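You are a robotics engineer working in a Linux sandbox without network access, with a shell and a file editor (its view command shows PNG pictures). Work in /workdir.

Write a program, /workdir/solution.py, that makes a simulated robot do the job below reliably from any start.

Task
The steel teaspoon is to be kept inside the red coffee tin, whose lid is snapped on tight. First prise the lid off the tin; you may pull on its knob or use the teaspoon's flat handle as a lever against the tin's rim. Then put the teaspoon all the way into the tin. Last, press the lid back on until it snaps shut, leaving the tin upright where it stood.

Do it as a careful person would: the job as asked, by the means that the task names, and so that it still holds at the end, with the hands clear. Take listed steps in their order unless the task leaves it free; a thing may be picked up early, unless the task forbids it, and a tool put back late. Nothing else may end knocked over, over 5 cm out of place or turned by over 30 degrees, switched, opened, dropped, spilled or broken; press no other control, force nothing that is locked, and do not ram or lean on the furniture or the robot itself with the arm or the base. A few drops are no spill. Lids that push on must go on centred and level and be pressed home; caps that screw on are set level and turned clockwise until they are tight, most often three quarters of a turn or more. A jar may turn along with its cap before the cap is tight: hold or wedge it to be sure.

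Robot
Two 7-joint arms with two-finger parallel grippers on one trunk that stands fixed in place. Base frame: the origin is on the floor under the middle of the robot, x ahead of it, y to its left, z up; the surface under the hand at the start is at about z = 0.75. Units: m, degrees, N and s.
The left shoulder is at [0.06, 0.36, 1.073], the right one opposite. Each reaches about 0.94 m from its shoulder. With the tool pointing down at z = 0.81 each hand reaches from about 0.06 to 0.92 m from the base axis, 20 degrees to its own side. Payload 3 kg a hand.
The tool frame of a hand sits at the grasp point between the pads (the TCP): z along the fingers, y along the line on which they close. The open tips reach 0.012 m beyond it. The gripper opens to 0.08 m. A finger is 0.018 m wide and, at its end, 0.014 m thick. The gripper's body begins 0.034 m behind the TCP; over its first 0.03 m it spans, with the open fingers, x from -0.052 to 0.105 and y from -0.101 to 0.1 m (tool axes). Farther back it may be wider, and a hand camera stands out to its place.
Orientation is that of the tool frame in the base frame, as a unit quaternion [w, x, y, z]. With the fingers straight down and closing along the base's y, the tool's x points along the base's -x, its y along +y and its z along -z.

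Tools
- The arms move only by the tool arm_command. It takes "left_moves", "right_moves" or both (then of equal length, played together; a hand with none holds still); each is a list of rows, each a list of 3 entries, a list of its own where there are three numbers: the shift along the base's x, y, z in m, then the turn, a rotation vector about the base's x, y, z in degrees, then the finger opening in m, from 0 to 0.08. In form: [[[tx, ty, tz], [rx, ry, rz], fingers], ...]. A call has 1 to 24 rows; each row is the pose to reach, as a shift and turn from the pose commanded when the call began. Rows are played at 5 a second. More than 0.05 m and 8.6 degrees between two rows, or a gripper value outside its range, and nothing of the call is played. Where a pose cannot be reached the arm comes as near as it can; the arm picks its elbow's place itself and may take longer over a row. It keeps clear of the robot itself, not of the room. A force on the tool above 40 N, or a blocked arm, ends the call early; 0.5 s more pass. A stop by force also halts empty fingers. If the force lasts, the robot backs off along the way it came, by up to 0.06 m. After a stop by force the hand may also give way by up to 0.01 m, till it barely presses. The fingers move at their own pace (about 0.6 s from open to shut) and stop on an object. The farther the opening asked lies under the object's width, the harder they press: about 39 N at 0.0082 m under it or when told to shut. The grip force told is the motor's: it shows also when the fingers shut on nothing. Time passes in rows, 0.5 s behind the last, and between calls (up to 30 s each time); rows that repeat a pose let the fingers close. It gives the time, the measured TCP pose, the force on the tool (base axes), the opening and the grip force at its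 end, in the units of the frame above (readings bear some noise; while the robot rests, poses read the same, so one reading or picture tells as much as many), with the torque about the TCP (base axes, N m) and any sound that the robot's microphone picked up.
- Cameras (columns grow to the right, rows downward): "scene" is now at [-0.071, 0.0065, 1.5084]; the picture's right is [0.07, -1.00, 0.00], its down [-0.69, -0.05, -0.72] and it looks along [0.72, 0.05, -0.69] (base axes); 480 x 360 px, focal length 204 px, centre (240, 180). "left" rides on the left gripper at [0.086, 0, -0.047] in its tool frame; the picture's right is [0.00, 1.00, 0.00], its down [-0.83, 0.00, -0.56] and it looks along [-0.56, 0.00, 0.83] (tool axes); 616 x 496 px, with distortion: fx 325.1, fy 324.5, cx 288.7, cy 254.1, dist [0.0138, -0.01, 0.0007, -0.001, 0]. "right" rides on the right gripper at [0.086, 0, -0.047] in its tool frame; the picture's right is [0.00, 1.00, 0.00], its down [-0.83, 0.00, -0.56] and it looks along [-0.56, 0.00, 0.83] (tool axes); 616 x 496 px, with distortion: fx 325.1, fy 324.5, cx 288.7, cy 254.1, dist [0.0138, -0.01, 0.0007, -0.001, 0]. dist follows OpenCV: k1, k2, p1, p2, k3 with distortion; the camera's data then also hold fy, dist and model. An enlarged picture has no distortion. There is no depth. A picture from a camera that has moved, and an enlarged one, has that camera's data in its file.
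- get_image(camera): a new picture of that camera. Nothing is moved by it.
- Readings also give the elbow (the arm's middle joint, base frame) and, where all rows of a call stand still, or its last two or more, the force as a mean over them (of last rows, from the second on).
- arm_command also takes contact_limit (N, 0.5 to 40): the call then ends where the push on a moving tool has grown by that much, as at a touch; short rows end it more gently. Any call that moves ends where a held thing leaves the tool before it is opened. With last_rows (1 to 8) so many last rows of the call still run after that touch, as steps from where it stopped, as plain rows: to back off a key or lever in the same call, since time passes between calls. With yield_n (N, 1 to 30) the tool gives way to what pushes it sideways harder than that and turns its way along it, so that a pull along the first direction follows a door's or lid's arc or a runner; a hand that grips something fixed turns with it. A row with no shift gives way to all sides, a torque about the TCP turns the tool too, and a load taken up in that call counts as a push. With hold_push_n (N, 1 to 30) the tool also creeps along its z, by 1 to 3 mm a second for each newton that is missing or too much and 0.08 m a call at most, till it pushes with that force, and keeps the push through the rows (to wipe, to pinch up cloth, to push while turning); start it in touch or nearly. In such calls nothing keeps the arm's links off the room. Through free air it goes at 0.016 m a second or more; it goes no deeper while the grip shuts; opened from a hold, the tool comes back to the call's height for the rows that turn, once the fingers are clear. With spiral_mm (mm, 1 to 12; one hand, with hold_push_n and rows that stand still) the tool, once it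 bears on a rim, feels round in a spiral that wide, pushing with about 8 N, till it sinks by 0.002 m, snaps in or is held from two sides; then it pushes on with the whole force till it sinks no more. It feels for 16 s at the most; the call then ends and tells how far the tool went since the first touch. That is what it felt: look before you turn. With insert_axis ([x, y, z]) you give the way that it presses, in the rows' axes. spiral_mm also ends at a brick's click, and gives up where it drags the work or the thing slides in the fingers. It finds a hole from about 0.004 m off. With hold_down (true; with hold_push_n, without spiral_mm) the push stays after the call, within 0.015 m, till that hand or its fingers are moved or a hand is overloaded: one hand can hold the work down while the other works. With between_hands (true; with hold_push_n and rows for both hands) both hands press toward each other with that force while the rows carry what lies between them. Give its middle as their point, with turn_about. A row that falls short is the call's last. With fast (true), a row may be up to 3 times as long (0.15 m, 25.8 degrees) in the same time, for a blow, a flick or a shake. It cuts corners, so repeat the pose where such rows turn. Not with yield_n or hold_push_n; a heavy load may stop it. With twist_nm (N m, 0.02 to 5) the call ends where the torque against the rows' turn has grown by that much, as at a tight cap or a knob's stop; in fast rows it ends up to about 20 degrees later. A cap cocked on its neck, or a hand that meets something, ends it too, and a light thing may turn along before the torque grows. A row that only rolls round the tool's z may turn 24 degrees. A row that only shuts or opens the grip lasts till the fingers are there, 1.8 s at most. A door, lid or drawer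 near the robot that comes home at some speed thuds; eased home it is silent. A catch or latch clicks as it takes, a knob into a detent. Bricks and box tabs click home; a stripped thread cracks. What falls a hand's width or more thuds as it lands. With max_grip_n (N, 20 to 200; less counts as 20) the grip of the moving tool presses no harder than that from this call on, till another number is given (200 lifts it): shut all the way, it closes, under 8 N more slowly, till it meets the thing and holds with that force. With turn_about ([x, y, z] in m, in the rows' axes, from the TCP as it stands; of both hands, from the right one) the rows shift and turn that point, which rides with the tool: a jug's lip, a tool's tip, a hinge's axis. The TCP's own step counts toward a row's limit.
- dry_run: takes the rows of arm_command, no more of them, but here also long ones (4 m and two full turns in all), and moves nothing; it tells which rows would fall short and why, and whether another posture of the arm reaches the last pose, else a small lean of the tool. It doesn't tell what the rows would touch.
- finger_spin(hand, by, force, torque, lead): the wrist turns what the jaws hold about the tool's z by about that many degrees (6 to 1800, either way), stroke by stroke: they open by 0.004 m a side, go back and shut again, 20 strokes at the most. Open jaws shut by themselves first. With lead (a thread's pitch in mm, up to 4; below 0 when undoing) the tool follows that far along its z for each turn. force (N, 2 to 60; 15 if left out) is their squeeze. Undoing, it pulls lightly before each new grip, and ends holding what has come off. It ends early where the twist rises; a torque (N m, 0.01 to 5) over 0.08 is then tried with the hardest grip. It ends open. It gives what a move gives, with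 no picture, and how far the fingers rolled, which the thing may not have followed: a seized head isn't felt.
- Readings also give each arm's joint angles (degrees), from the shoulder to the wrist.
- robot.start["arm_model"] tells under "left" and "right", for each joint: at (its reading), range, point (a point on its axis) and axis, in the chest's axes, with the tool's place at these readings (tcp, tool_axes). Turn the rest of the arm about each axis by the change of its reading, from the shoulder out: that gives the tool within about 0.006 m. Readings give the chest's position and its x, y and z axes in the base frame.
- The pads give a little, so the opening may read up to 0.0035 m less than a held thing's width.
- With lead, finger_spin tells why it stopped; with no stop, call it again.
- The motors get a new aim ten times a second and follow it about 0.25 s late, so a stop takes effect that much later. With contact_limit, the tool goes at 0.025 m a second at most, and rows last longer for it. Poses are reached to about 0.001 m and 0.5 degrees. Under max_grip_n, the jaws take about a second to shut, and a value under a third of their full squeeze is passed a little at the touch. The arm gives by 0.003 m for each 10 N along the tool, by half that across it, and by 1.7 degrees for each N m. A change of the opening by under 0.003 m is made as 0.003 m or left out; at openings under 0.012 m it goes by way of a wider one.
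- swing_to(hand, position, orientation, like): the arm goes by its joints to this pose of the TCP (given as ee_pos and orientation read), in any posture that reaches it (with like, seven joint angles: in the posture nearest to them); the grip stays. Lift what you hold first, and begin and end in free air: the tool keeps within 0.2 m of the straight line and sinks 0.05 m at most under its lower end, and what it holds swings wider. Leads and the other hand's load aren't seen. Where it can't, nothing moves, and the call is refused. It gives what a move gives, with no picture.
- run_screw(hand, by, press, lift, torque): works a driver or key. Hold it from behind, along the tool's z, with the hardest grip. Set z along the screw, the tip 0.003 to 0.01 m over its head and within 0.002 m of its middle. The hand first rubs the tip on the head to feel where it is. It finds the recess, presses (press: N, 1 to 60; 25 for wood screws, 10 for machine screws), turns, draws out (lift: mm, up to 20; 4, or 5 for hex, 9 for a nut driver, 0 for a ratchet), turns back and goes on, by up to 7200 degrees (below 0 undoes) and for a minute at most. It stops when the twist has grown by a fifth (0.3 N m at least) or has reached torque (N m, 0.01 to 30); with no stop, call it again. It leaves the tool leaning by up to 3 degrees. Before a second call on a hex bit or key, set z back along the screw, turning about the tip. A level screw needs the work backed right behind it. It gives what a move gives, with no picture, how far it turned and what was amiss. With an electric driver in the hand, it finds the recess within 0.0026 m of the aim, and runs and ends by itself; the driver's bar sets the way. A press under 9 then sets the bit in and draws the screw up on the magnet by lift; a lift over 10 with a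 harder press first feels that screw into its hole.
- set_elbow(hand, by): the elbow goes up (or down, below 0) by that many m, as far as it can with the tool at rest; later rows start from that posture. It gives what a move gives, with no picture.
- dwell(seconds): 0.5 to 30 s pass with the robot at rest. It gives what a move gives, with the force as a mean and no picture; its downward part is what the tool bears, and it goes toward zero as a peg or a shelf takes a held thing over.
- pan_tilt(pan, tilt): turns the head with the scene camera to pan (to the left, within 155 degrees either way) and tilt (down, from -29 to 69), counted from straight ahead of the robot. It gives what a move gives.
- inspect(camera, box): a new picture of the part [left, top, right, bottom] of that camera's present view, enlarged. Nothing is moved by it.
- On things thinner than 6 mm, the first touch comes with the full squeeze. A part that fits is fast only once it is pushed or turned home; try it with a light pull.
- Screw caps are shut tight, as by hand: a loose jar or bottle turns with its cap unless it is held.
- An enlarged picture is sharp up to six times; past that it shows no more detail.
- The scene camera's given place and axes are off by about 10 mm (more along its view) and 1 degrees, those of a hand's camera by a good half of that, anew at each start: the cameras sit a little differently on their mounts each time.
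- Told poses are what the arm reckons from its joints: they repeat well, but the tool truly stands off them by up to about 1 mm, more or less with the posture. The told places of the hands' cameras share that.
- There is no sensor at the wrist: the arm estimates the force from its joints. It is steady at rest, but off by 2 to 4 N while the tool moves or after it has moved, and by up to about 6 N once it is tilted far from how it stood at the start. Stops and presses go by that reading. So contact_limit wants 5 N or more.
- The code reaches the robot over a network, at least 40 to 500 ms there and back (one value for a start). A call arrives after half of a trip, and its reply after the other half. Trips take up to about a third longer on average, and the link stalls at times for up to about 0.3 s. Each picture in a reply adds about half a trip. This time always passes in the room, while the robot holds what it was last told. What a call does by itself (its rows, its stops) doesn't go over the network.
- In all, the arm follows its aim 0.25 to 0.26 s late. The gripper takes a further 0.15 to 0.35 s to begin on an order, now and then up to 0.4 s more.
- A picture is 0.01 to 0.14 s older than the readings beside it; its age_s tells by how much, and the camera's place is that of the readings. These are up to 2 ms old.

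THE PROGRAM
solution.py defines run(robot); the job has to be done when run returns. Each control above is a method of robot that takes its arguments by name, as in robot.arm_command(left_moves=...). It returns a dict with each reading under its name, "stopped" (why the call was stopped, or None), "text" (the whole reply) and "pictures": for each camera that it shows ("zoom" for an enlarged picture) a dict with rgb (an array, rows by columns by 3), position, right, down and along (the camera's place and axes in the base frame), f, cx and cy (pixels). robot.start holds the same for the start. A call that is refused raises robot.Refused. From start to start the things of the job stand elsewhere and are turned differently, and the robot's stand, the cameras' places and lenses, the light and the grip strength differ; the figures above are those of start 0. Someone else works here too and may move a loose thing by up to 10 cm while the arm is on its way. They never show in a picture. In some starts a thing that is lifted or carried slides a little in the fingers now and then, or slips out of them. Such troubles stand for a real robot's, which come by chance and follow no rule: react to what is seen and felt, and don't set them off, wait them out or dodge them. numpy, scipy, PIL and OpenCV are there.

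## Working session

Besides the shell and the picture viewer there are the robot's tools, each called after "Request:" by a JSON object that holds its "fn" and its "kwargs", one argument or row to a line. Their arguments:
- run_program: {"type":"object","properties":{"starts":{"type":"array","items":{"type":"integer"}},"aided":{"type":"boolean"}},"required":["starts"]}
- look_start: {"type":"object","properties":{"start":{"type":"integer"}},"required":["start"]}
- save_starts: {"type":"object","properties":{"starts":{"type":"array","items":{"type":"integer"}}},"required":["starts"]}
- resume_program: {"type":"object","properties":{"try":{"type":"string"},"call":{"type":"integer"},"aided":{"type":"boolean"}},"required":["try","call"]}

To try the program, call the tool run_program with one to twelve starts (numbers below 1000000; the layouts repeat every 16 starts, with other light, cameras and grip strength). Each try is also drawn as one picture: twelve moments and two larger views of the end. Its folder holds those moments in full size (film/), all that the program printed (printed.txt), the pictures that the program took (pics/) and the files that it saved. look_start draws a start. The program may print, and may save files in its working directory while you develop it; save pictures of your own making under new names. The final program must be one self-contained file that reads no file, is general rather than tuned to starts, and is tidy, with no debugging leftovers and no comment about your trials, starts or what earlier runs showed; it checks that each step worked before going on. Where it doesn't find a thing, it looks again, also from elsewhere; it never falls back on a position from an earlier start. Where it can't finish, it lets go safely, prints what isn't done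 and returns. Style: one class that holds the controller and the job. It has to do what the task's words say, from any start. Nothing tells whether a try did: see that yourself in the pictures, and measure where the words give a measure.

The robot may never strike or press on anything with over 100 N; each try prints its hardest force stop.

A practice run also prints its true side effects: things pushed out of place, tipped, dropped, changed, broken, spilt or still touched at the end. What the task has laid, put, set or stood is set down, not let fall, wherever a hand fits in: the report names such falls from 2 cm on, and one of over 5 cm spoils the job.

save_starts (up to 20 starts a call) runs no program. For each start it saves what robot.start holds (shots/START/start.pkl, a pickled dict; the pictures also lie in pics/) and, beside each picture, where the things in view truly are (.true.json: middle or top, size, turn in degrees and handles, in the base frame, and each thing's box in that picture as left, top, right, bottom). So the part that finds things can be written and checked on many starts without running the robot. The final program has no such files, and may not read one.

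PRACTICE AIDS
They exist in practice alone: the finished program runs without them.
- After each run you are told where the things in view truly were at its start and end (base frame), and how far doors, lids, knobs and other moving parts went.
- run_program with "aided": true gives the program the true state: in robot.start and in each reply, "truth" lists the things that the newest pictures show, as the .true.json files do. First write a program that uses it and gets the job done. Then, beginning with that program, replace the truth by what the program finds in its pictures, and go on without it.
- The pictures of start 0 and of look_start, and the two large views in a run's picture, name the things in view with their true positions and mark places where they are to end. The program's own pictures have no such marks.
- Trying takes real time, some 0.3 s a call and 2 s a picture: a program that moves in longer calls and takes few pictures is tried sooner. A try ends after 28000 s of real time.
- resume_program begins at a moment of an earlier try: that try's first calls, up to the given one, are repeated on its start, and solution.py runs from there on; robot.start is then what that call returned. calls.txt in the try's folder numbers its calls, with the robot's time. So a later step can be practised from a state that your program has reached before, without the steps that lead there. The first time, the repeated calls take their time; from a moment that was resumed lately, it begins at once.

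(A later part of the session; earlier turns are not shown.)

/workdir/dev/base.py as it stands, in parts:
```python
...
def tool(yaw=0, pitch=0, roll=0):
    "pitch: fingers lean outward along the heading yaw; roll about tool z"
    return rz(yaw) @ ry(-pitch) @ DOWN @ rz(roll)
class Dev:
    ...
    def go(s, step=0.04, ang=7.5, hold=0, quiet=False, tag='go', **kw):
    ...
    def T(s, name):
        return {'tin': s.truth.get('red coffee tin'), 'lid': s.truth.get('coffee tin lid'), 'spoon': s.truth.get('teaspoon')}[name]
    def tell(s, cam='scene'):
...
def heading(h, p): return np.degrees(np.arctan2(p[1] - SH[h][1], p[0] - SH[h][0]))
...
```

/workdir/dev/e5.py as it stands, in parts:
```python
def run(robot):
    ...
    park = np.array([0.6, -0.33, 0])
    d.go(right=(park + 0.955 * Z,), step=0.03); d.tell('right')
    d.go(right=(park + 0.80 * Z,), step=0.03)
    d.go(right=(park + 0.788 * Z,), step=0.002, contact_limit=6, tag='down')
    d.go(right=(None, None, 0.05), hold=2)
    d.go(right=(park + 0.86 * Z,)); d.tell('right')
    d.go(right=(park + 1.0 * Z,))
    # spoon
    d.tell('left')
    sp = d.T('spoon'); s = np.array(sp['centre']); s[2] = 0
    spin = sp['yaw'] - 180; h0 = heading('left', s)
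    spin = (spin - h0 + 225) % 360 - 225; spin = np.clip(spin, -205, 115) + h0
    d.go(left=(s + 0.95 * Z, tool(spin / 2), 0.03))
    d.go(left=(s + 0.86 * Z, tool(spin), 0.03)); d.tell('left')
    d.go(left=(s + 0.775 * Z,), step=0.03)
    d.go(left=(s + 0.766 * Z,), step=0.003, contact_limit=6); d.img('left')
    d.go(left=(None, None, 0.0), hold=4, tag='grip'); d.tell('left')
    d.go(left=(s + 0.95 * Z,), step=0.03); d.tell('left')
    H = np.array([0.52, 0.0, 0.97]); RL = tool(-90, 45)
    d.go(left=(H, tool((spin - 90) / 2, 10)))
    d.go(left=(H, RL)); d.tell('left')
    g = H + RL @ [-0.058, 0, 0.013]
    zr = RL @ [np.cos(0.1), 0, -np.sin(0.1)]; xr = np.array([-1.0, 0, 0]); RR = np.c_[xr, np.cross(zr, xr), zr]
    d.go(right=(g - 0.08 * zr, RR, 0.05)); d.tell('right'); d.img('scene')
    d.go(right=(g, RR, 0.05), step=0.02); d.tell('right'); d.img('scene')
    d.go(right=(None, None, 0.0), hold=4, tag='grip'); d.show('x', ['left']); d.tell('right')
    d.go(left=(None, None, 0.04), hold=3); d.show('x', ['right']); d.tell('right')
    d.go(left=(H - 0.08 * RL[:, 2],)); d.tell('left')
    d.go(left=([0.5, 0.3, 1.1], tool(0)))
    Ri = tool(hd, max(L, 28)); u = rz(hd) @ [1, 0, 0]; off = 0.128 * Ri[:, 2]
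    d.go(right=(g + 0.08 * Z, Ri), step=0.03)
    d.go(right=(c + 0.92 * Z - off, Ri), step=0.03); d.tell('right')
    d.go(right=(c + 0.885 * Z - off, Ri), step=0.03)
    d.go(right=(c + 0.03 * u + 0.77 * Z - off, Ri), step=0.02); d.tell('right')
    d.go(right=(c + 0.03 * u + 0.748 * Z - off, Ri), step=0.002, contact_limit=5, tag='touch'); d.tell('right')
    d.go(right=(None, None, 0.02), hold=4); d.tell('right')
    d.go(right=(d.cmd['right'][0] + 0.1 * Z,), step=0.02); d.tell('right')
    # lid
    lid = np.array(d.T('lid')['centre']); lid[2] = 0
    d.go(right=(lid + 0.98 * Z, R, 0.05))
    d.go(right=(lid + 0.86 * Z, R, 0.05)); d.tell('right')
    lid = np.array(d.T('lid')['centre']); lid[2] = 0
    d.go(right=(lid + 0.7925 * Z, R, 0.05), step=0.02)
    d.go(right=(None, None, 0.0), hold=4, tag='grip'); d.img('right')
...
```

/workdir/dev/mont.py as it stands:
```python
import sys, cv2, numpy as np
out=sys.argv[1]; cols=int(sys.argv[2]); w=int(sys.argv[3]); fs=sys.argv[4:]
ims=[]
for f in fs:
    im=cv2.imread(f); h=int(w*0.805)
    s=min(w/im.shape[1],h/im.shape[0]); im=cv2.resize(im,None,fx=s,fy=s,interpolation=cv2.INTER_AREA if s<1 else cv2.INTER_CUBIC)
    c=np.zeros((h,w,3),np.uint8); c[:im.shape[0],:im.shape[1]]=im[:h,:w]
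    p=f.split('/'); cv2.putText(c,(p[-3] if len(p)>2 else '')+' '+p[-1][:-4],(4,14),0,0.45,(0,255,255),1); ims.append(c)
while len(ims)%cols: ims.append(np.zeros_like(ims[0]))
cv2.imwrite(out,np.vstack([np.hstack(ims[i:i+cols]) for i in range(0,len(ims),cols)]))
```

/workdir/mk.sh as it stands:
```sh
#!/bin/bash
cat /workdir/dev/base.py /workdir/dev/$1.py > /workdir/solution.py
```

View /workdir/my/m.png

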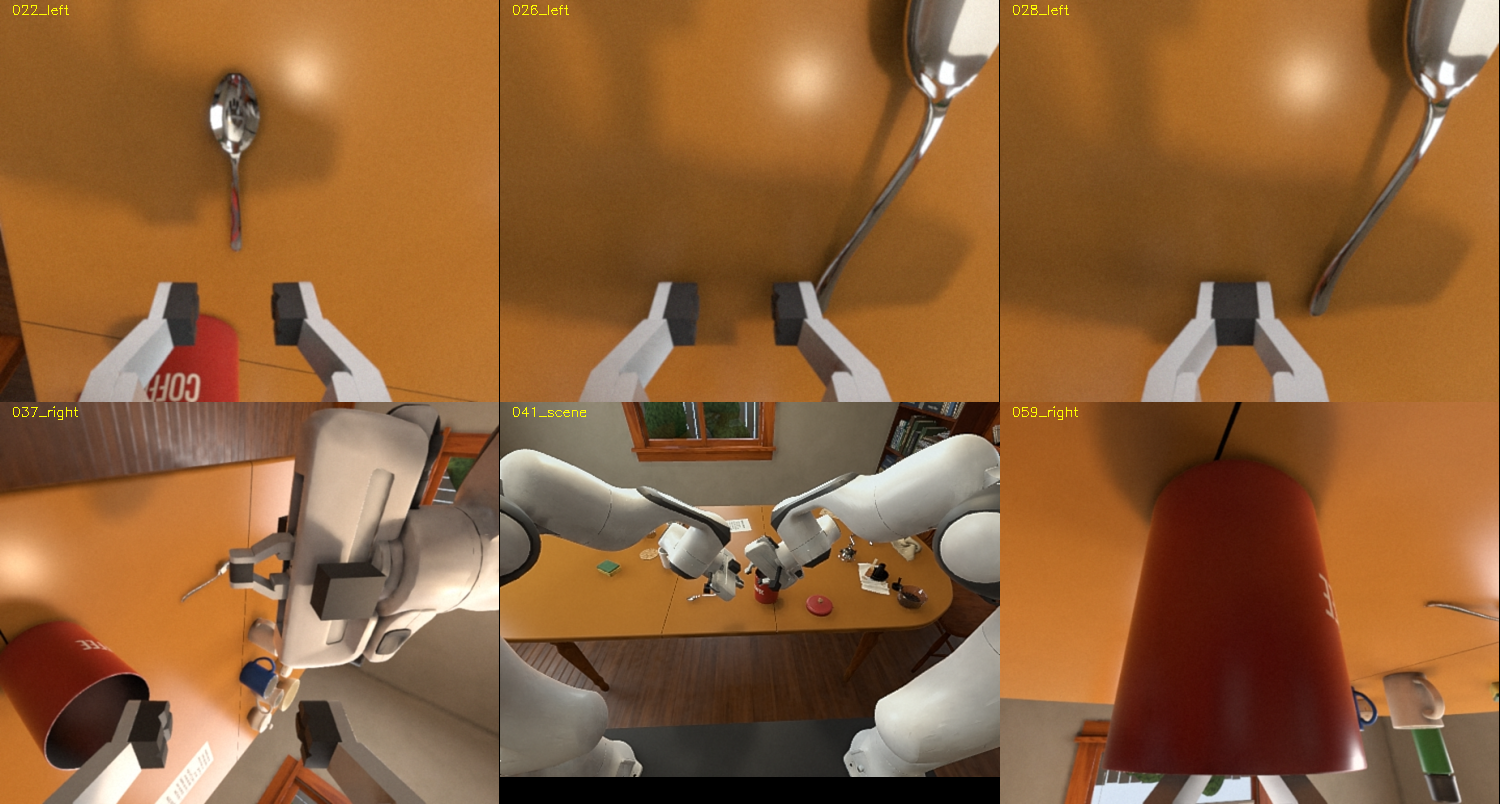

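```bash
cd /workdir; python3 - <<'EOF'
s=open('dev/e5.py').read()
a=s.index("    d.tell('left')\n    sp ="); b=s.index("    d.go(left=(None, None, 0.0), hold=4")
s=s[:a]+"""    d.tell('left'); cur = 0
    for k in range(3):
        sp = d.T('spoon'); s = np.array(sp['centre']); s[2] = 0
        spin = sp['yaw'] - 180; h0 = heading('left', s)
        spin = (spin - h0 + 225) % 360 - 225; spin = np.clip(spin, -205, 115) + h0
        d.go(left=(s + 0.95 * Z, tool((spin + cur) / 2), 0.03)); cur = spin
        d.go(left=(s + 0.86 * Z, tool(spin), 0.03)); d.tell('left')
        d.go(left=(s + 0.785 * Z,), step=0.03); d.tell('left')
        d.go(left=(s + 0.7655 * Z,), step=0.003, contact_limit=6); d.tell('left')
        if np.linalg.norm((d.T('spoon')['centre'] - s)[:2]) < 0.005: break
        d.go(left=(s + 0.86 * Z,), step=0.03)
"""+s[b:]
s=s.replace("max(L, 28)","20").replace("0.128 * Ri","0.133 * Ri").replace("[-0.058, 0, 0.013]","[-0.063, 0, 0.013]").replace("0.03 * u","0.027 * u").replace("d.go(right=(None, None, 0.02), hold=4)","d.go(right=(None, None, 0.012), hold=4)")
s=s.replace("    d.go(left=([0.5, 0.3, 1.1], tool(0)))\n","    d.go(left=([0.5, 0.3, 1.1], tool(0)))\n    d.tell('right')\n")
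open('dev/e5.py','w').write(s)
EOF
./mk.sh e5
```

```text
(no output)
```

Request:
{"fn": "run_program", "kwargs": {
  "starts": [7],
  "aided": true
}}

```text
start 7: the program ran to its end; ended at 89 s after 78 calls; force stops 0; side effects: none; picture: runs/008_start7/film.png
truly, at the start (base frame, m): red coffee tin middle [0.674, -0.112, 0.817], turned -147.0 degrees; teaspoon middle [0.652, 0.106, 0.757], turned 109.0 degrees; coffee tin lid middle [0.674, -0.112, 0.893], turned -147.0 degrees
truly, at the end (base frame, m): red coffee tin middle [0.674, -0.112, 0.817], turned -147.0 degrees; teaspoon middle [0.672, -0.11, 0.807], turned 42.0 degrees; coffee tin lid middle [0.674, -0.112, 0.893], turned -147.0 degrees
truly, parts that move: gas knob turns from 0 (shut) to 120 (open) degrees: 0 at the start, 0 to 0 on the way, 0 at the end
0.836] yaw 30.0 tilt 86 [0.765, 0.907]
touch          t=59.1 r p=[ 0.6576 -0.1185  0.8789] F=[-0.4  0.7  2.5] M=[-0.23 -0.02  0.  ] w=0.0019 gf=38.8 STOP:stopped in row 10 (right hand): the force on the tool changed by as mu
       spoon [0.674, -0.103, 0.82] yaw 31.0 tilt 86 [0.749, 0.891]
go             t=61.3 r p=[ 0.6576 -0.1185  0.8789] F=[-0.3  0.7  2.1] M=[-0.26  0.01  0.  ] w=0.0119 gf=0.1 
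       spoon [0.672, -0.11, 0.807] yaw 42.0 tilt 52 [0.746, 0.867]
go             t=63.2 r p=[ 0.6569 -0.1191  0.9783] F=[-0.7 -0.2 -0.6] M=[-0.07 -0.18  0.07] w=0.0119 gf=0.0 
go             t=65.2 r p=[ 0.5983 -0.3312  0.9797] F=[0.  2.5 1.8] M=[-0.13 -0.03 -0.09] w=0.05 gf=0.1 
go             t=66.4 r p=[ 0.5988 -0.3316  0.8602] F=[-1.   0.1  1.6] M=[-0.05 -0.11 -0.04] w=0.05 gf=0.1 
go             t=68.1 r p=[ 0.5985 -0.3313  0.7931] F=[-1.3  0.2  0. ] M=[-0.07 -0.13 -0.12] w=0.05 gf=0.0 
grip           t=70.3 r p=[ 0.5989 -0.3313  0.7921] F=[-0.8 -0.5 -1. ] M=[ 0.04 -0.1  -0.09] w=0.0194 gf=39.0 
go             t=72.4 r p=[ 0.5987 -0.3312  0.9548] F=[-1.4 -0.1 -2.8] M=[ 0.16 -0.17  0.01] w=0.0194 gf=38.9 
go             t=74.6 r p=[ 0.6739 -0.1126  0.9551] F=[-2.2 -0.2 -1.1] M=[-0.09 -0.24  0.2 ] w=0.0194 gf=39.1 
       lid [0.675, -0.112, 0.934] yaw -147.0 tilt 0 [0.912, 0.956]
go             t=76.0 r p=[ 0.6724 -0.1121  0.9352] F=[-1.9  0.  -0.3] M=[-0.21 -0.31  0.21] w=0.0194 gf=39.5 
       lid [0.673, -0.112, 0.915] yaw -147.0 tilt 0 [0.893, 0.937]
press          t=78.9 r p=[ 0.6732 -0.1122  0.9135] F=[-1.2 -0.5 -0.1] M=[ 0.05 -0.11  0.07] w=0.0194 gf=38.9 STOP:stopped in row 10 (right hand): the force on the tool changed by as mu
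      heard: snap
       tin [0.674, -0.112, 0.818] yaw -147.0 tilt 0 [0.75, 0.885]
       lid [0.674, -0.112, 0.893] yaw -147.0 tilt 0 [0.871, 0.915]
go             t=80.9 r p=[ 0.6732 -0.1122  0.9135] F=[-0.9 -0.1 -0.4] M=[-0.04 -0.12  0.08] w=0.0494 gf=0.0 
       tin [0.674, -0.112, 0.817] yaw -147.0 tilt 0 [0.75, 0.885]
go             t=82.0 r p=[ 0.6721 -0.1123  0.9497] F=[ 0.3 -0.3 -0.5] M=[-0.06  0.09  0.07] w=0.0494 gf=0.1 
go             t=84.2 r p=[ 0.6721 -0.112   0.9501] F=[-0.2 -0.5 -0.1] M=[-0.03  0.07  0.05] w=0.0 gf=29.8 
press          t=87.3 r p=[ 0.6725 -0.1118  0.927 ] F=[-2.6 -0.6  0.4] M=[-0.06 -0.25  0.07] w=0.0 gf=29.0 STOP:stopped in row 12 (right hand): the force on the tool changed by as mu
go             t=88.6 r p=[ 0.6728 -0.1127  0.9996] F=[-1.8 -0.2  1.5] M=[ 0.02 -0.11 -0.03] w=0.0 gf=29.6
```

```bash
cd /workdir; sed -n 16,62p runs/008_start7/printed.txt | cut -c1-135; cd runs/008_start7/pics; ls *.png | tr '\n' ' '; python3 ../../../dev/mont.py ../../../my/m.png 4 460 $(ls *.png | sed -n 12,27p)
```

```text
go             t=17.3 r p=[ 0.6005 -0.33    0.8597] F=[0.2 0.2 0.2] M=[-0.18 -0.12 -0.07] w=0.0494 gf=0.1 
       lid [0.599, -0.331, 0.772] yaw -147.0 tilt 0 [0.75, 0.794]
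go             t=19.0 r p=[ 0.6003 -0.3298  1.0001] F=[-0.7 -1.2  0.2] M=[ 0.04 -0.06  0.05] w=0.0494 gf=0.0 
go             t=21.0 l p=[0.652  0.1066 0.9506] F=[-1.  -0.5  2.5] M=[ 0.04  0.   -0.07] w=0.03 gf=0.1 
go             t=22.8 l p=[0.6522 0.1057 0.8597] F=[-0.1 -0.1  1.3] M=[-0.02  0.1  -0.07] w=0.03 gf=0.0 
go             t=24.2 l p=[0.6521 0.106  0.7844] F=[-0.5 -0.8  2.1] M=[-0.04  0.05  0.02] w=0.03 gf=0.0 
go             t=26.4 l p=[0.6525 0.1069 0.7661] F=[ 0.6 -0.1  1.5] M=[ 0.01  0.12 -0.08] w=0.03 gf=0.0 
grip           t=28.7 l p=[0.6524 0.1062 0.7661] F=[ 0.6 -1.1  1.6] M=[ 0.19  0.14 -0.05] w=0.0051 gf=38.6 
go             t=30.9 l p=[0.6523 0.1062 0.9504] F=[-1.7 -0.8  1.4] M=[ 0.19 -0.1  -0.13] w=0.0051 gf=38.8 
       spoon [0.652, 0.106, 0.941] yaw 109.0 tilt 1 [0.934, 0.948]
go             t=32.8 l p=[0.5197 0.0007 0.9703] F=[0.2 0.4 0. ] M=[ 0.12  0.16 -0.11] w=0.0051 gf=38.9 
go             t=34.4 l p=[0.52   0.0003 0.9704] F=[ 1.6 -0.6  1.8] M=[ 0.26  0.25 -0.42] w=0.0051 gf=39.4 
       spoon [0.52, -0.006, 0.964] yaw 89.0 tilt 45 [0.91, 1.018]
go             t=36.9 r p=[ 0.5208 -0.1154  1.056 ] F=[ 2.8 -1.8  1.1] M=[-0.16 -0.05  0.07] w=0.0494 gf=0.1 
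go             t=38.7 r p=[ 0.5204 -0.0536  1.0054] F=[ 0.1 -1.  -0.3] M=[ 0.01 -0.13 -0.11] w=0.0494 gf=0.1 
grip           t=41.5 r p=[ 0.5205 -0.0555  1.0029] F=[-0.8 -4.8 -0.7] M=[-0.43 -0.26 -0.3 ] w=0.0024 gf=39.3 
x              t=41.5 l p=[0.521  0.0018 0.9724] F=[0.5 1.5 7.8] M=[ 0.39  0.13 -0.28] w=0.0051 gf=39.6 
       spoon [0.521, -0.004, 0.966] yaw 89.0 tilt 40 [0.916, 1.017]
go             t=44.0 l p=[0.5212 0.0017 0.9727] F=[ 2.2 -1.4  2.4] M=[ 0.43  0.1  -0.32] w=0.0402 gf=0.1 
x              t=44.0 r p=[ 0.5203 -0.0538  1.0053] F=[-1.4 -3.3 -1.1] M=[ 0.15 -0.27 -0.27] w=0.0019 gf=38.8 
       spoon [0.52, 0.0, 0.972] yaw 90.0 tilt 36 [0.925, 1.02]
go             t=45.3 l p=[0.5198 0.0567 1.0264] F=[ 0.5 -1.   1.1] M=[ 0.19 -0.01 -0.18] w=0.0402 gf=0.1 
       spoon [0.52, 0.001, 0.972] yaw 90.0 tilt 36 [0.925, 1.02]
go             t=49.0 l p=[0.4995 0.3006 1.0999] F=[ 0.5 -1.8  1.5] M=[ 0.22  0.1  -0.02] w=0.0402 gf=0.0 
       spoon [0.52, 0.0, 0.972] yaw 90.0 tilt 36 [0.925, 1.019]
go             t=51.5 r p=[ 0.5207 -0.054   1.085 ] F=[-0.5 -0.5 -0.6] M=[0.06 0.02 0.  ] w=0.0019 gf=38.8 
go             t=53.1 r p=[ 0.6325 -0.1286  1.045 ] F=[0.1 1.4 0.6] M=[-0.26  0.04  0.02] w=0.0019 gf=38.5 
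       spoon [0.649, -0.113, 0.986] yaw 30.0 tilt 86 [0.915, 1.057]
go             t=54.4 r p=[ 0.6323 -0.1291  1.01  ] F=[-1.3 -1.1 -0.1] M=[ 0.06 -0.05  0.07] w=0.0019 gf=39.1 
go             t=56.2 r p=[ 0.6577 -0.1182  0.8956] F=[ 0.1  0.6 -0.5] M=[-0.25  0.04 -0.03] w=0.0019 gf=38.5 
       spoon [0.675, -0.103, 0.836] yaw 30.0 tilt 86 [0.765, 0.907]
touch          t=59.1 r p=[ 0.6576 -0.1185  0.8789] F=[-0.4  0.7  2.5] M=[-0.23 -0.02  0.  ] w=0.0019 gf=38.8 STOP:stopped in row 10 (r
       spoon [0.674, -0.103, 0.82] yaw 31.0 tilt 86 [0.749, 0.891]
go             t=61.3 r p=[ 0.6576 -0.1185  0.8789] F=[-0.3  0.7  2.1] M=[-0.26  0.01  0.  ] w=0.0119 gf=0.1 
       spoon [0.672, -0.11, 0.807] yaw 42.0 tilt 52 [0.746, 0.867]
go             t=63.2 r p=[ 0.6569 -0.1191  0.9783] F=[-0.7 -0.2 -0.6] M=[-0.07 -0.18  0.07] w=0.0119 gf=0.0 
go             t=65.2 r p=[ 0.5983 -0.3312  0.9797] F=[0.  2.5 1.8] M=[-0.13 -0.03 -0.09] w=0.05 gf=0.1 
go             t=66.4 r p=[ 0.5988 -0.3316  0.8602] F=[-1.   0.1  1.6] M=[-0.05 -0.11 -0.04] w=0.05 gf=0.1 
go             t=68.1 r p=[ 0.5985 -0.3313  0.7931] F=[-1.3  0.2  0. ] M=[-0.07 -0.13 -0.12] w=0.05 gf=0.0 
grip           t=70.3 r p=[ 0.5989 -0.3313  0.7921] F=[-0.8 -0.5 -1. ] M=[ 0.04 -0.1  -0.09] w=0.0194 gf=39.0 
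go             t=72.4 r p=[ 0.5987 -0.3312  0.9548] F=[-1.4 -0.1 -2.8] M=[ 0.16 -0.17  0.01] w=0.0194 gf=38.9 
go             t=74.6 r p=[ 0.6739 -0.1126  0.9551] F=[-2.2 -0.2 -1.1] M=[-0.09 -0.24  0.2 ] w=0.0194 gf=39.1 
       lid [0.675, -0.112, 0.934] yaw -147.0 tilt 0 [0.912, 0.956]
go             t=76.0 r p=[ 0.6724 -0.1121  0.9352] F=[-1.9  0.  -0.3] M=[-0.21 -0.31  0.21] w=0.0194 gf=39.5 
       lid [0.673, -0.112, 0.915] yaw -147.0 tilt 0 [0.893, 0.937]
press          t=78.9 r p=[ 0.6732 -0.1122  0.9135] F=[-1.2 -0.5 -0.1] M=[ 0.05 -0.11  0.07] w=0.0194 gf=38.9 STOP:stopped in row 10 (r
      heard: snap
000_left.png 000_right.png 000_scene.png 002_right.png 004_right.png 008_right.png 010_right.png 016_right.png 019_left.png 022_left.png 025_left.png 027_left.png 029_left.png 032_left.png 035_left.png 038_right.png 039_scene.png 041_right.png 042_scene.png 044_right.png 046_right.png 049_left.png 051_right.png 055_right.png 059_right.png 061_right.png 064_right.png 066_right.png 070_right.png 073_right.png 077_right.png 079_right.png 082_right.png 084_right.png 086_right.png 090_right.png 092_right.png 
```

View /workdir/my/m.png

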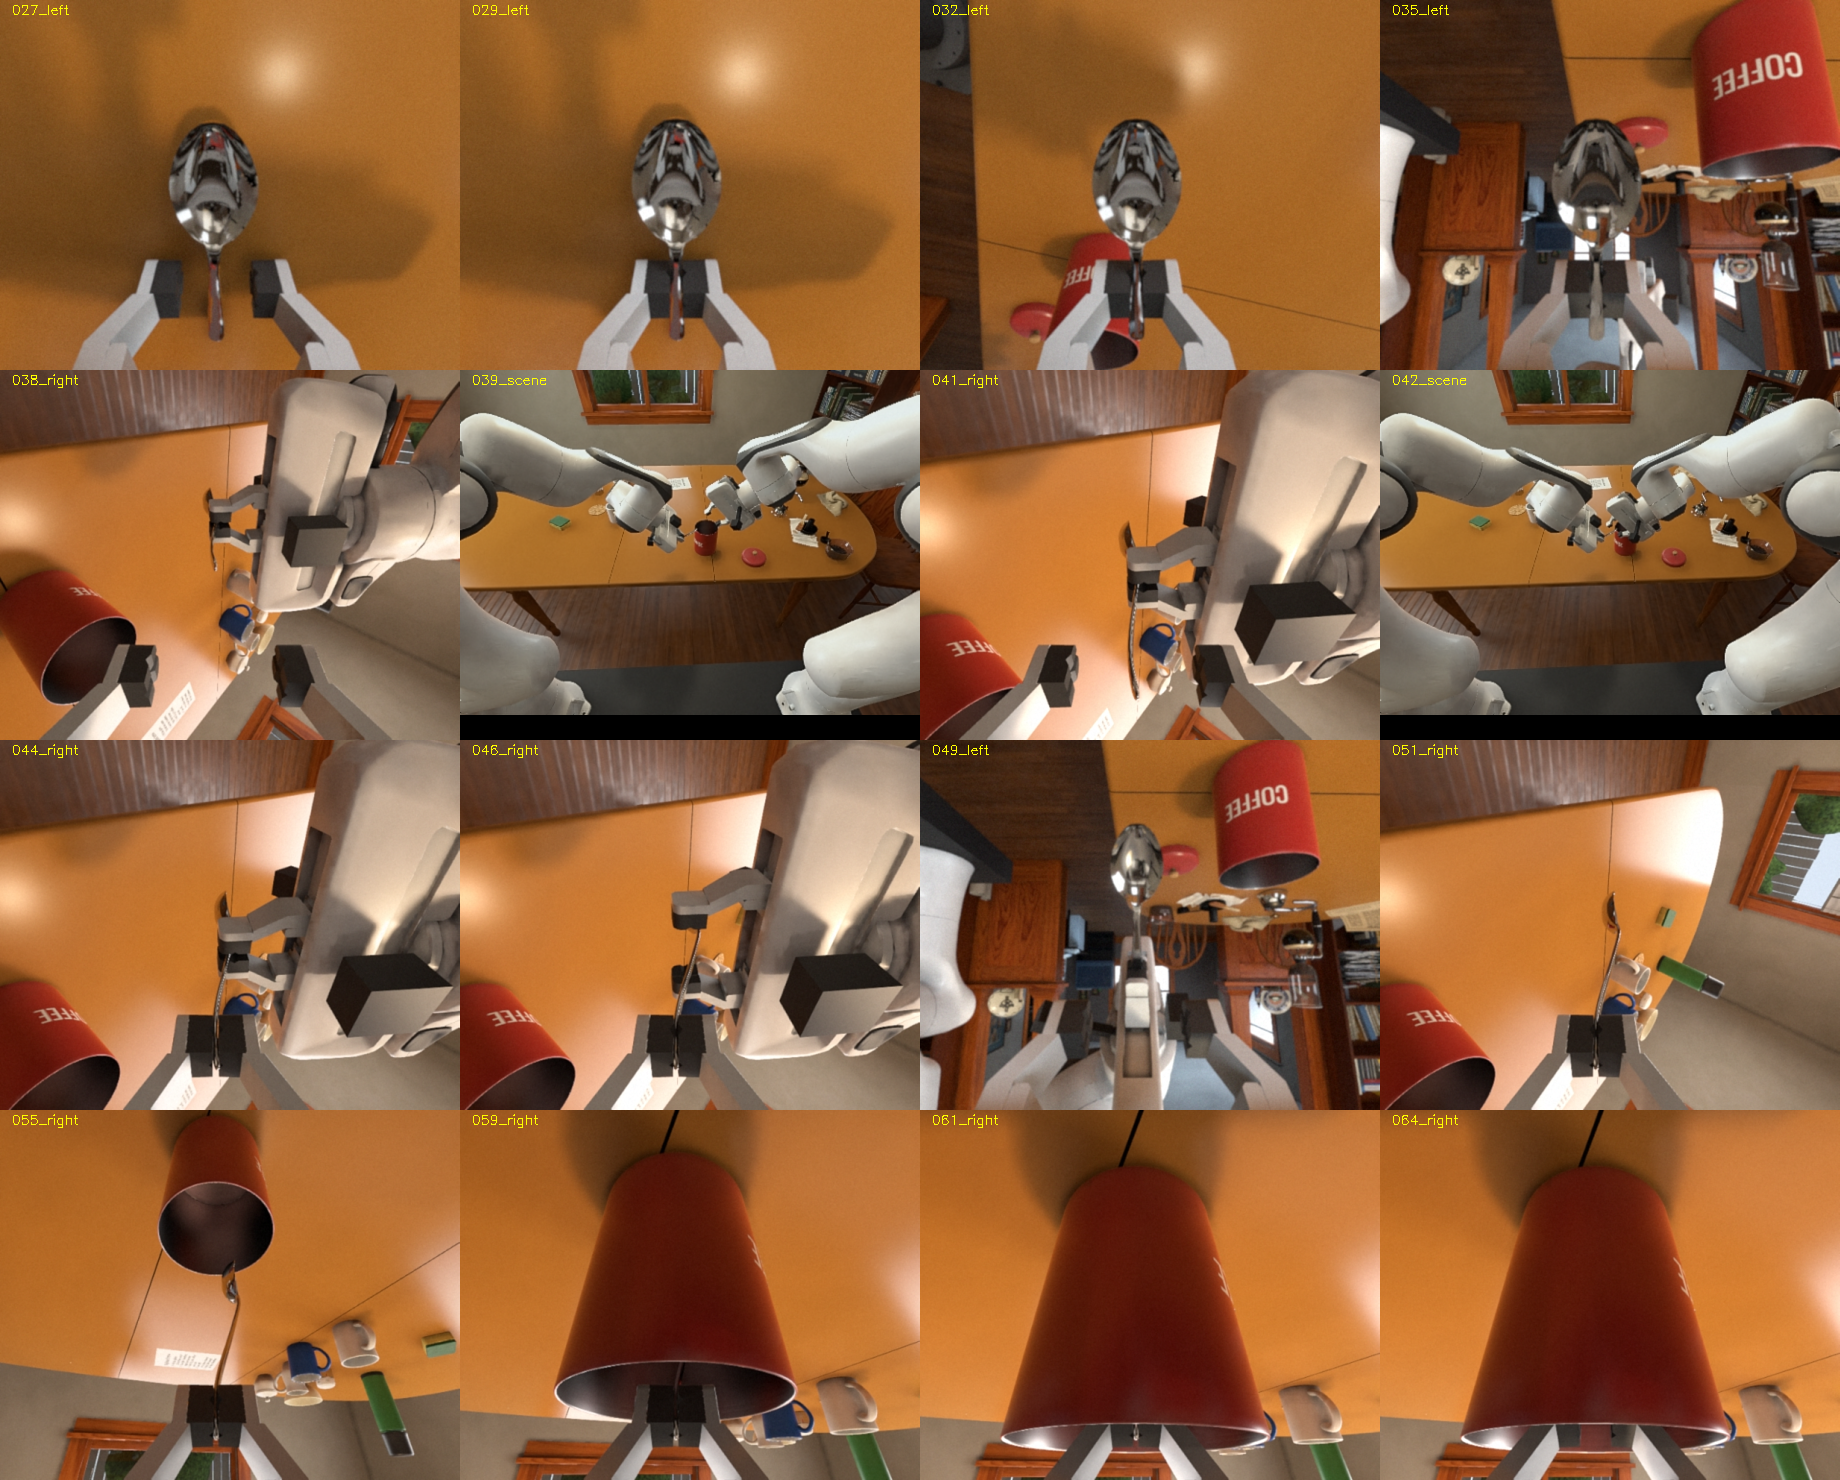

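```bash
cd /workdir; cat >> dev/base.py <<'EOF'
import builtins
_log = open('log.txt', 'w')
def print(*a, **k): builtins.print(*a, **k, file=_log, flush=True)
EOF
./mk.sh e5
```

```text
(no output)
```

Request:
{"fn": "run_program", "kwargs": {
  "starts": [0,1,3,5,8,9,12,13],
  "aided": true
}}

```text
start 0: the program ran to its end; ended at 106 s after 78 calls; force stops 0; side effects: none; picture: runs/009_start0/film.png
truly, at the start (base frame, m): red coffee tin middle [0.844, -0.033, 0.817], turned -160.0 degrees; teaspoon middle [0.803, 0.192, 0.757], turned 145.0 degrees; coffee tin lid middle [0.844, -0.033, 0.893], turned -160.0 degrees
truly, at the end (base frame, m): red coffee tin middle [0.844, -0.033, 0.817], turned -160.0 degrees; teaspoon middle [0.843, -0.032, 0.806], turned 47.0 degrees; coffee tin lid middle [0.844, -0.033, 0.893], turned -160.0 degrees
truly, parts that move: gas knob turns from 0 (shut) to 120 (open) degrees: 0 at the start, 0 to 0 on the way, 0 at the end; igniter button slides from 0 (shut) to 4 (open) mm: -0 at the start, -0 to -0 on the way, -0 at the end

start 1: the program ran to its end; ended at 100 s after 78 calls; force stops 0; side effects: none; picture: runs/009_start1/film.png
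truly, at the start (base frame, m): red coffee tin middle [0.849, -0.125, 0.817], turned -160.0 degrees; teaspoon middle [0.579, -0.048, 0.757], turned 84.0 degrees; coffee tin lid middle [0.849, -0.125, 0.893], turned -160.0 degrees
truly, at the end (base frame, m): red coffee tin middle [0.849, -0.125, 0.817], turned -160.0 degrees; teaspoon middle [0.839, -0.126, 0.814], turned 32.0 degrees; coffee tin lid middle [0.849, -0.125, 0.893], turned -160.0 degrees; gas knob middle [0.898, -0.478, 0.789], turned to 0.0 degrees (shut 0.0, open 120.0)
truly, parts that move: gas knob turns from 0 (shut) to 120 (open) degrees: 0 at the start, 0 to 0 on the way, 0 at the end; igniter button slides from 0 (shut) to 4 (open) mm: -0 at the start, -0 to -0 on the way, -0 at the end

start 3: the program ran to its end; ended at 97 s after 86 calls; force stops 0; side effects: none; picture: runs/009_start3/film.png
truly, at the start (base frame, m): red coffee tin middle [0.687, -0.034, 0.817], turned 179.0 degrees; teaspoon middle [0.638, 0.092, 0.757], turned -22.0 degrees; coffee tin lid middle [0.687, -0.034, 0.893], turned 179.0 degrees
truly, at the end (base frame, m): red coffee tin middle [0.687, -0.034, 0.817], turned 179.0 degrees; teaspoon middle [0.485, -0.154, 0.758], turned 37.0 degrees; coffee tin lid middle [0.687, -0.034, 0.893], turned 177.0 degrees
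truly, parts that move: gas knob turns from 0 (shut) to 120 (open) degrees: 0 at the start, 0 to 0 on the way, 0 at the end

start 5: the program ran to its end; ended at 97 s after 78 calls; force stops 0; side effects: none; picture: runs/009_start5/film.png
truly, at the start (base frame, m): red coffee tin middle [0.857, -0.034, 0.817], turned -65.0 degrees; teaspoon middle [0.558, 0.044, 0.757], turned -99.0 degrees; coffee tin lid middle [0.857, -0.034, 0.893], turned -65.0 degrees; mug middle [0.85, 0.35, 0.797], turned -160.0 degrees
truly, at the end (base frame, m): red coffee tin middle [0.857, -0.034, 0.817], turned -65.0 degrees; teaspoon middle [0.546, -0.164, 0.758], turned 56.0 degrees; coffee tin lid middle [0.857, -0.034, 0.893], turned -63.0 degrees; mug middle [0.85, 0.35, 0.797], turned -160.0 degrees; mug middle [1.0, 0.33, 0.797], turned 150.0 degrees
truly, parts that move: gas knob turns from 0 (shut) to 120 (open) degrees: 0 at the start, 0 to 0 on the way, 0 at the end

start 8: the program ran to its end; ended at 109 s after 78 calls; force stops 0; side effects: none; picture: runs/009_start8/film.png
truly, at the start (base frame, m): red coffee tin middle [0.795, -0.126, 0.817], turned 171.0 degrees; teaspoon middle [0.759, 0.201, 0.757], turned -53.0 degrees; coffee tin lid middle [0.795, -0.126, 0.893], turned 171.0 degrees
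truly, at the end (base frame, m): red coffee tin middle [0.795, -0.126, 0.817], turned 172.0 degrees; teaspoon middle [0.786, -0.129, 0.811], turned 18.0 degrees; coffee tin lid middle [0.795, -0.126, 0.893], turned 174.0 degrees
truly, parts that move: gas knob turns from 0 (shut) to 120 (open) degrees: 0 at the start, 0 to 0 on the way, 0 at the end

start 9: the program ran to its end; ended at 108 s after 78 calls; force stops 0; side effects: none; picture: runs/009_start9/film.png
truly, at the start (base frame, m): red coffee tin middle [0.84, -0.155, 0.817], turned -179.0 degrees; teaspoon middle [0.625, 0.001, 0.757], turned -134.0 degrees; coffee tin lid middle [0.84, -0.155, 0.893], turned -179.0 degrees
truly, at the end (base frame, m): red coffee tin middle [0.84, -0.155, 0.817], turned -179.0 degrees; teaspoon middle [0.831, -0.157, 0.814], turned 25.0 degrees; coffee tin lid middle [0.84, -0.155, 0.893], turned 180.0 degrees
truly, parts that move: gas knob turns from 0 (shut) to 120 (open) degrees: 0 at the start, 0 to 0 on the way, 0 at the end

start 12: the program ran to its end; ended at 121 s after 78 calls; force stops 0; side effects: none; picture: runs/009_start12/film.png
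truly, at the start (base frame, m): red coffee tin middle [0.634, -0.173, 0.817], turned 24.0 degrees; teaspoon middle [0.559, 0.148, 0.757], turned -34.0 degrees; coffee tin lid middle [0.634, -0.173, 0.893], turned 24.0 degrees
truly, at the end (base frame, m): red coffee tin middle [0.634, -0.173, 0.817], turned 24.0 degrees; teaspoon middle [0.625, -0.172, 0.813], turned 29.0 degrees; coffee tin lid middle [0.634, -0.172, 0.892], turned 24.0 degrees
truly, parts that move: gas knob turns from 0 (shut) to 120 (open) degrees: 0 at the start, 0 to 0 on the way, 0 at the end; igniter button slides from 0 (shut) to 4 (open) mm: -0 at the start, -0 to -0 on the way, -0 at the end

start 13: the program ran to its end; ended at 133 s after 87 calls; force stops 0; side effects: none; picture: runs/009_start13/film.png
truly, at the start (base frame, m): red coffee tin middle [0.755, -0.028, 0.817], turned 74.0 degrees; teaspoon middle [0.633, 0.073, 0.757], turned -91.0 degrees; coffee tin lid middle [0.755, -0.028, 0.893], turned 74.0 degrees
truly, at the end (base frame, m): red coffee tin middle [0.755, -0.028, 0.817], turned 74.0 degrees; teaspoon middle [0.671, 0.127, 0.757], turned -82.0 degrees; mug middle [0.8, 0.35, 0.797], turned -160.0 degrees; mug middle [0.95, 0.33, 0.797], turned 150.0 degrees; coffee tin lid middle [0.619, -0.353, 0.772], turned -14.0 degrees
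truly, parts that move: gas knob turns from 0 (shut) to 120 (open) degrees: 0 at the start, 0 to 0 on the way, 0 at the end
```

```bash
cd /workdir; for s in 0 1 3 5 8 9 12 13; do echo "== $s"; grep -v "^go .* gf=[0-9.]* *$" runs/009_start$s/log.txt | grep -v "^x " | sed -e 's/M=\[[^]]*\]//' -e 's/F=\[[^]]*\]//' -e 's/STOP.*/STOP/' -e 's/  */ /g' | cut -c1-110 | awk -v s=$s '{ if (s==3||s==5||s==13|| $0 ~ /heard|lean|reach|touch/) print}' ; done
```

```text
== 0
lean 22.64061864794345 20
 heard: pop
touch t=70.2 r p=[ 0.8267 -0.0403 0.8789] w=0.002 gf=39.0 STOP
 heard: snap
== 1
lean 16.585919396114463 12
 heard: pop
touch t=66.1 r p=[ 0.8312 -0.1302 0.8789] w=0.002 gf=35.2 STOP
 heard: snap
== 3
lean 27.47155432102604 0
 tin [0.687, -0.034, 0.817] yaw 179.0 tilt 0 [0.75, 0.885]
 lid [0.687, -0.034, 0.893] yaw 179.0 tilt 0 [0.871, 0.915]
 spoon [0.638, 0.092, 0.757] yaw -22.0 tilt 0 [0.75, 0.764]
grip t=5.9 r p=[ 0.6873 -0.0343 0.9133] w=0.0196 gf=36.3 
lift t=7.5 r p=[ 0.687 -0.0336 0.9551] w=0.0196 gf=36.1 
 heard: pop
 lid [0.687, -0.034, 0.935] yaw 179.0 tilt 0 [0.913, 0.957]
 lid [0.601, -0.331, 0.934] yaw 177.0 tilt 3 [0.908, 0.961]
down t=13.8 r p=[ 0.6009 -0.33 0.795 ] w=0.0196 gf=36.1 STOP
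 lid [0.6, -0.331, 0.772] yaw 177.0 tilt 0 [0.75, 0.794]
 spoon [0.643, 0.142, 0.757] yaw -17.0 tilt 18 [0.746, 0.769]
grip t=38.0 l p=[0.6425 0.142 0.7657] w=0.0049 gf=35.9 
 spoon [0.643, 0.142, 0.757] yaw -15.0 tilt 16 [0.746, 0.769]
 spoon [0.643, 0.143, 0.941] yaw -15.0 tilt 16 [0.93, 0.952]
 spoon [0.519, -0.006, 0.964] yaw 93.0 tilt 48 [0.907, 1.022]
 spoon [0.519, -0.007, 0.964] yaw 93.0 tilt 48 [0.907, 1.022]
 spoon [0.519, -0.006, 0.964] yaw 93.0 tilt 48 [0.907, 1.022]
grip t=50.9 r p=[ 0.5193 -0.0551 1.0035] w=0.0024 gf=36.2 
 spoon [0.52, -0.005, 0.966] yaw 91.0 tilt 41 [0.915, 1.018]
 spoon [0.52, -0.001, 0.972] yaw 91.0 tilt 37 [0.924, 1.02]
 spoon [0.52, 0.0, 0.972] yaw 91.0 tilt 37 [0.924, 1.02]
 spoon [0.52, -0.001, 0.972] yaw 91.0 tilt 37 [0.924, 1.02]
go t=60.0 r p=[ 0.5191 -0.0538 1.0855] w=0.0 gf=27.8 STOP
 heard: thud
 spoon [0.485, -0.154, 0.758] yaw 37.0 tilt 176 [0.747, 0.769]
touch t=67.3 r p=[ 0.6708 -0.0424 0.873 ] w=0.0 gf=27.9 
grip t=79.5 r p=[ 0.6 -0.3313 0.7924] w=0.0196 gf=36.1 
 lid [0.688, -0.034, 0.934] yaw 177.0 tilt 0 [0.912, 0.956]
 lid [0.687, -0.034, 0.915] yaw 177.0 tilt 0 [0.893, 0.936]
press t=88.0 r p=[ 0.6865 -0.0345 0.9136] w=0.0196 gf=36.0 STOP
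 heard: snap
 tin [0.687, -0.034, 0.818] yaw 179.0 tilt 0 [0.75, 0.885]
 lid [0.687, -0.034, 0.893] yaw 177.0 tilt 0 [0.871, 0.915]
 tin [0.687, -0.034, 0.817] yaw 179.0 tilt 0 [0.75, 0.885]
press t=96.0 r p=[ 0.6862 -0.0338 0.9273] w=0.0 gf=27.0 STOP
== 5
lean 22.246224371524097 24
 tin [0.857, -0.034, 0.817] yaw -65.0 tilt 0 [0.75, 0.885]
 lid [0.857, -0.034, 0.893] yaw -65.0 tilt 0 [0.871, 0.915]
 spoon [0.558, 0.044, 0.757] yaw -99.0 tilt 0 [0.75, 0.764]
grip t=8.1 r p=[ 0.8572 -0.0344 0.9135] w=0.0195 gf=33.7 
 heard: pop
lift t=9.7 r p=[ 0.8572 -0.0344 0.9547] w=0.0195 gf=34.3 
 lid [0.857, -0.034, 0.934] yaw -65.0 tilt 0 [0.912, 0.956]
 lid [0.6, -0.33, 0.934] yaw -65.0 tilt 0 [0.912, 0.956]
go t=15.1 r p=[ 0.6004 -0.3302 0.8172] w=0.0 gf=27.2 STOP
down t=18.6 r p=[ 0.6002 -0.3298 0.7882] w=0.0 gf=26.8 
 lid [0.634, -0.318, 0.772] yaw -63.0 tilt 0 [0.75, 0.794]
grip t=32.3 l p=[0.5582 0.0437 0.7659] w=0.0053 gf=34.0 
 spoon [0.558, 0.044, 0.757] yaw -100.0 tilt 1 [0.75, 0.765]
 spoon [0.558, 0.044, 0.941] yaw -100.0 tilt 1 [0.934, 0.948]
 spoon [0.521, -0.006, 0.964] yaw 89.0 tilt 45 [0.909, 1.019]
 spoon [0.52, -0.006, 0.964] yaw 89.0 tilt 45 [0.909, 1.019]
grip t=47.7 r p=[ 0.5198 -0.0554 1.0034] w=0.0025 gf=34.3 
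 spoon [0.521, -0.005, 0.966] yaw 89.0 tilt 41 [0.915, 1.018]
 spoon [0.521, -0.001, 0.972] yaw 90.0 tilt 37 [0.924, 1.02]
 spoon [0.521, 0.0, 0.972] yaw 90.0 tilt 37 [0.925, 1.02]
 spoon [0.521, -0.001, 0.972] yaw 90.0 tilt 37 [0.925, 1.02]
go t=57.5 r p=[ 0.5199 -0.0541 1.0855] w=0.0 gf=27.0 STOP
 heard: thud
 spoon [0.546, -0.164, 0.758] yaw 56.0 tilt 176 [0.747, 0.769]
touch t=66.0 r p=[ 0.8405 -0.0413 0.8734] w=0.0 gf=26.3 
grip t=77.5 r p=[ 0.6341 -0.3176 0.7919] w=0.0195 gf=33.5 
 lid [0.857, -0.034, 0.935] yaw -63.0 tilt 0 [0.913, 0.957]
 lid [0.857, -0.034, 0.915] yaw -63.0 tilt 0 [0.893, 0.937]
press t=86.6 r p=[ 0.8577 -0.034 0.9129] w=0.0195 gf=33.9 
 heard: snap
 lid [0.857, -0.034, 0.893] yaw -63.0 tilt 0 [0.871, 0.915]
press t=95.4 r p=[ 0.857 -0.0337 0.9298] w=0.0 gf=25.8 STOP
== 8
lean 17.65977647379991 0
 heard: pop
touch t=73.5 r p=[ 0.7778 -0.1318 0.8781] w=0.0084 gf=41.4 STOP
 heard: snap
== 9
lean 14.725482755179689 6
 heard: pop
touch t=72.3 r p=[ 0.8223 -0.159 0.8754] w=0.0021 gf=45.0 
 heard: snap
== 12
lean 18.044779299524077 0
 heard: pop
touch t=82.2 r p=[ 0.617 -0.1789 0.8794] w=0.002 gf=28.1 STOP
 heard: snap
== 13
lean 25.53370545906158 0
 tin [0.755, -0.028, 0.817] yaw 74.0 tilt 0 [0.75, 0.885]
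 lid [0.755, -0.028, 0.893] yaw 74.0 tilt 0 [0.871, 0.915]
 spoon [0.633, 0.073, 0.757] yaw -91.0 tilt 0 [0.75, 0.764]
grip t=7.7 r p=[ 0.7547 -0.0279 0.9131] w=0.0194 gf=40.0 
 heard: pop
lift t=9.6 r p=[ 0.7548 -0.0281 0.9549] w=0.0194 gf=39.9 
 lid [0.755, -0.029, 0.934] yaw 74.0 tilt 0 [0.912, 0.956]
 lid [0.6, -0.33, 0.934] yaw 74.0 tilt 0 [0.912, 0.956]
go t=16.3 r p=[ 0.6016 -0.329 0.8276] w=0.0 gf=0.1 STOP
down t=17.8 r p=[ 0.602 -0.3286 0.8274] w=0.0 gf=0.0 STOP
 lid [0.593, -0.295, 0.806] yaw 26.0 tilt 88 [0.727, 0.885]
 lid [0.619, -0.353, 0.772] yaw -14.0 tilt 180 [0.75, 0.794]
 spoon [0.597, 0.124, 0.757] yaw -97.0 tilt 0 [0.75, 0.764]
 spoon [0.603, 0.123, 0.761] yaw -100.0 tilt 45 [0.744, 0.779]
 spoon [0.594, 0.125, 0.757] yaw -100.0 tilt 18 [0.746, 0.769]
grip t=48.3 l p=[0.5942 0.1254 0.7655] w=0.0049 gf=40.4 
 spoon [0.595, 0.125, 0.757] yaw -97.0 tilt 18 [0.746, 0.769]
go t=51.2 l p=[0.5941 0.1253 0.9496] w=0.0 gf=30.9 STOP
 heard: thud
 spoon [0.671, 0.127, 0.757] yaw -82.0 tilt 18 [0.746, 0.769]
grip t=68.4 r p=[ 0.5191 -0.0542 1.0049] w=0.0 gf=28.2 
touch t=90.8 r p=[ 0.7375 -0.0366 0.8724] w=0.0 gf=27.9 
grip t=105.7 r p=[ 0.6182 -0.3537 0.7918] w=0.0 gf=29.0 
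 right hand out of reach, approached as far as the arm can: row 1 (row 1: the arm is stretched; short by 0.009
press t=118.9 r p=[0.77 0.0128 0.9222] w=0.0 gf=29.4 
press t=130.1 r p=[0.7696 0.0123 0.9316] w=0.0 gf=31.2 
 right hand out of reach, approached as far as the arm can: row 2 (row 2: the arm is stretched; short by 0.019
```

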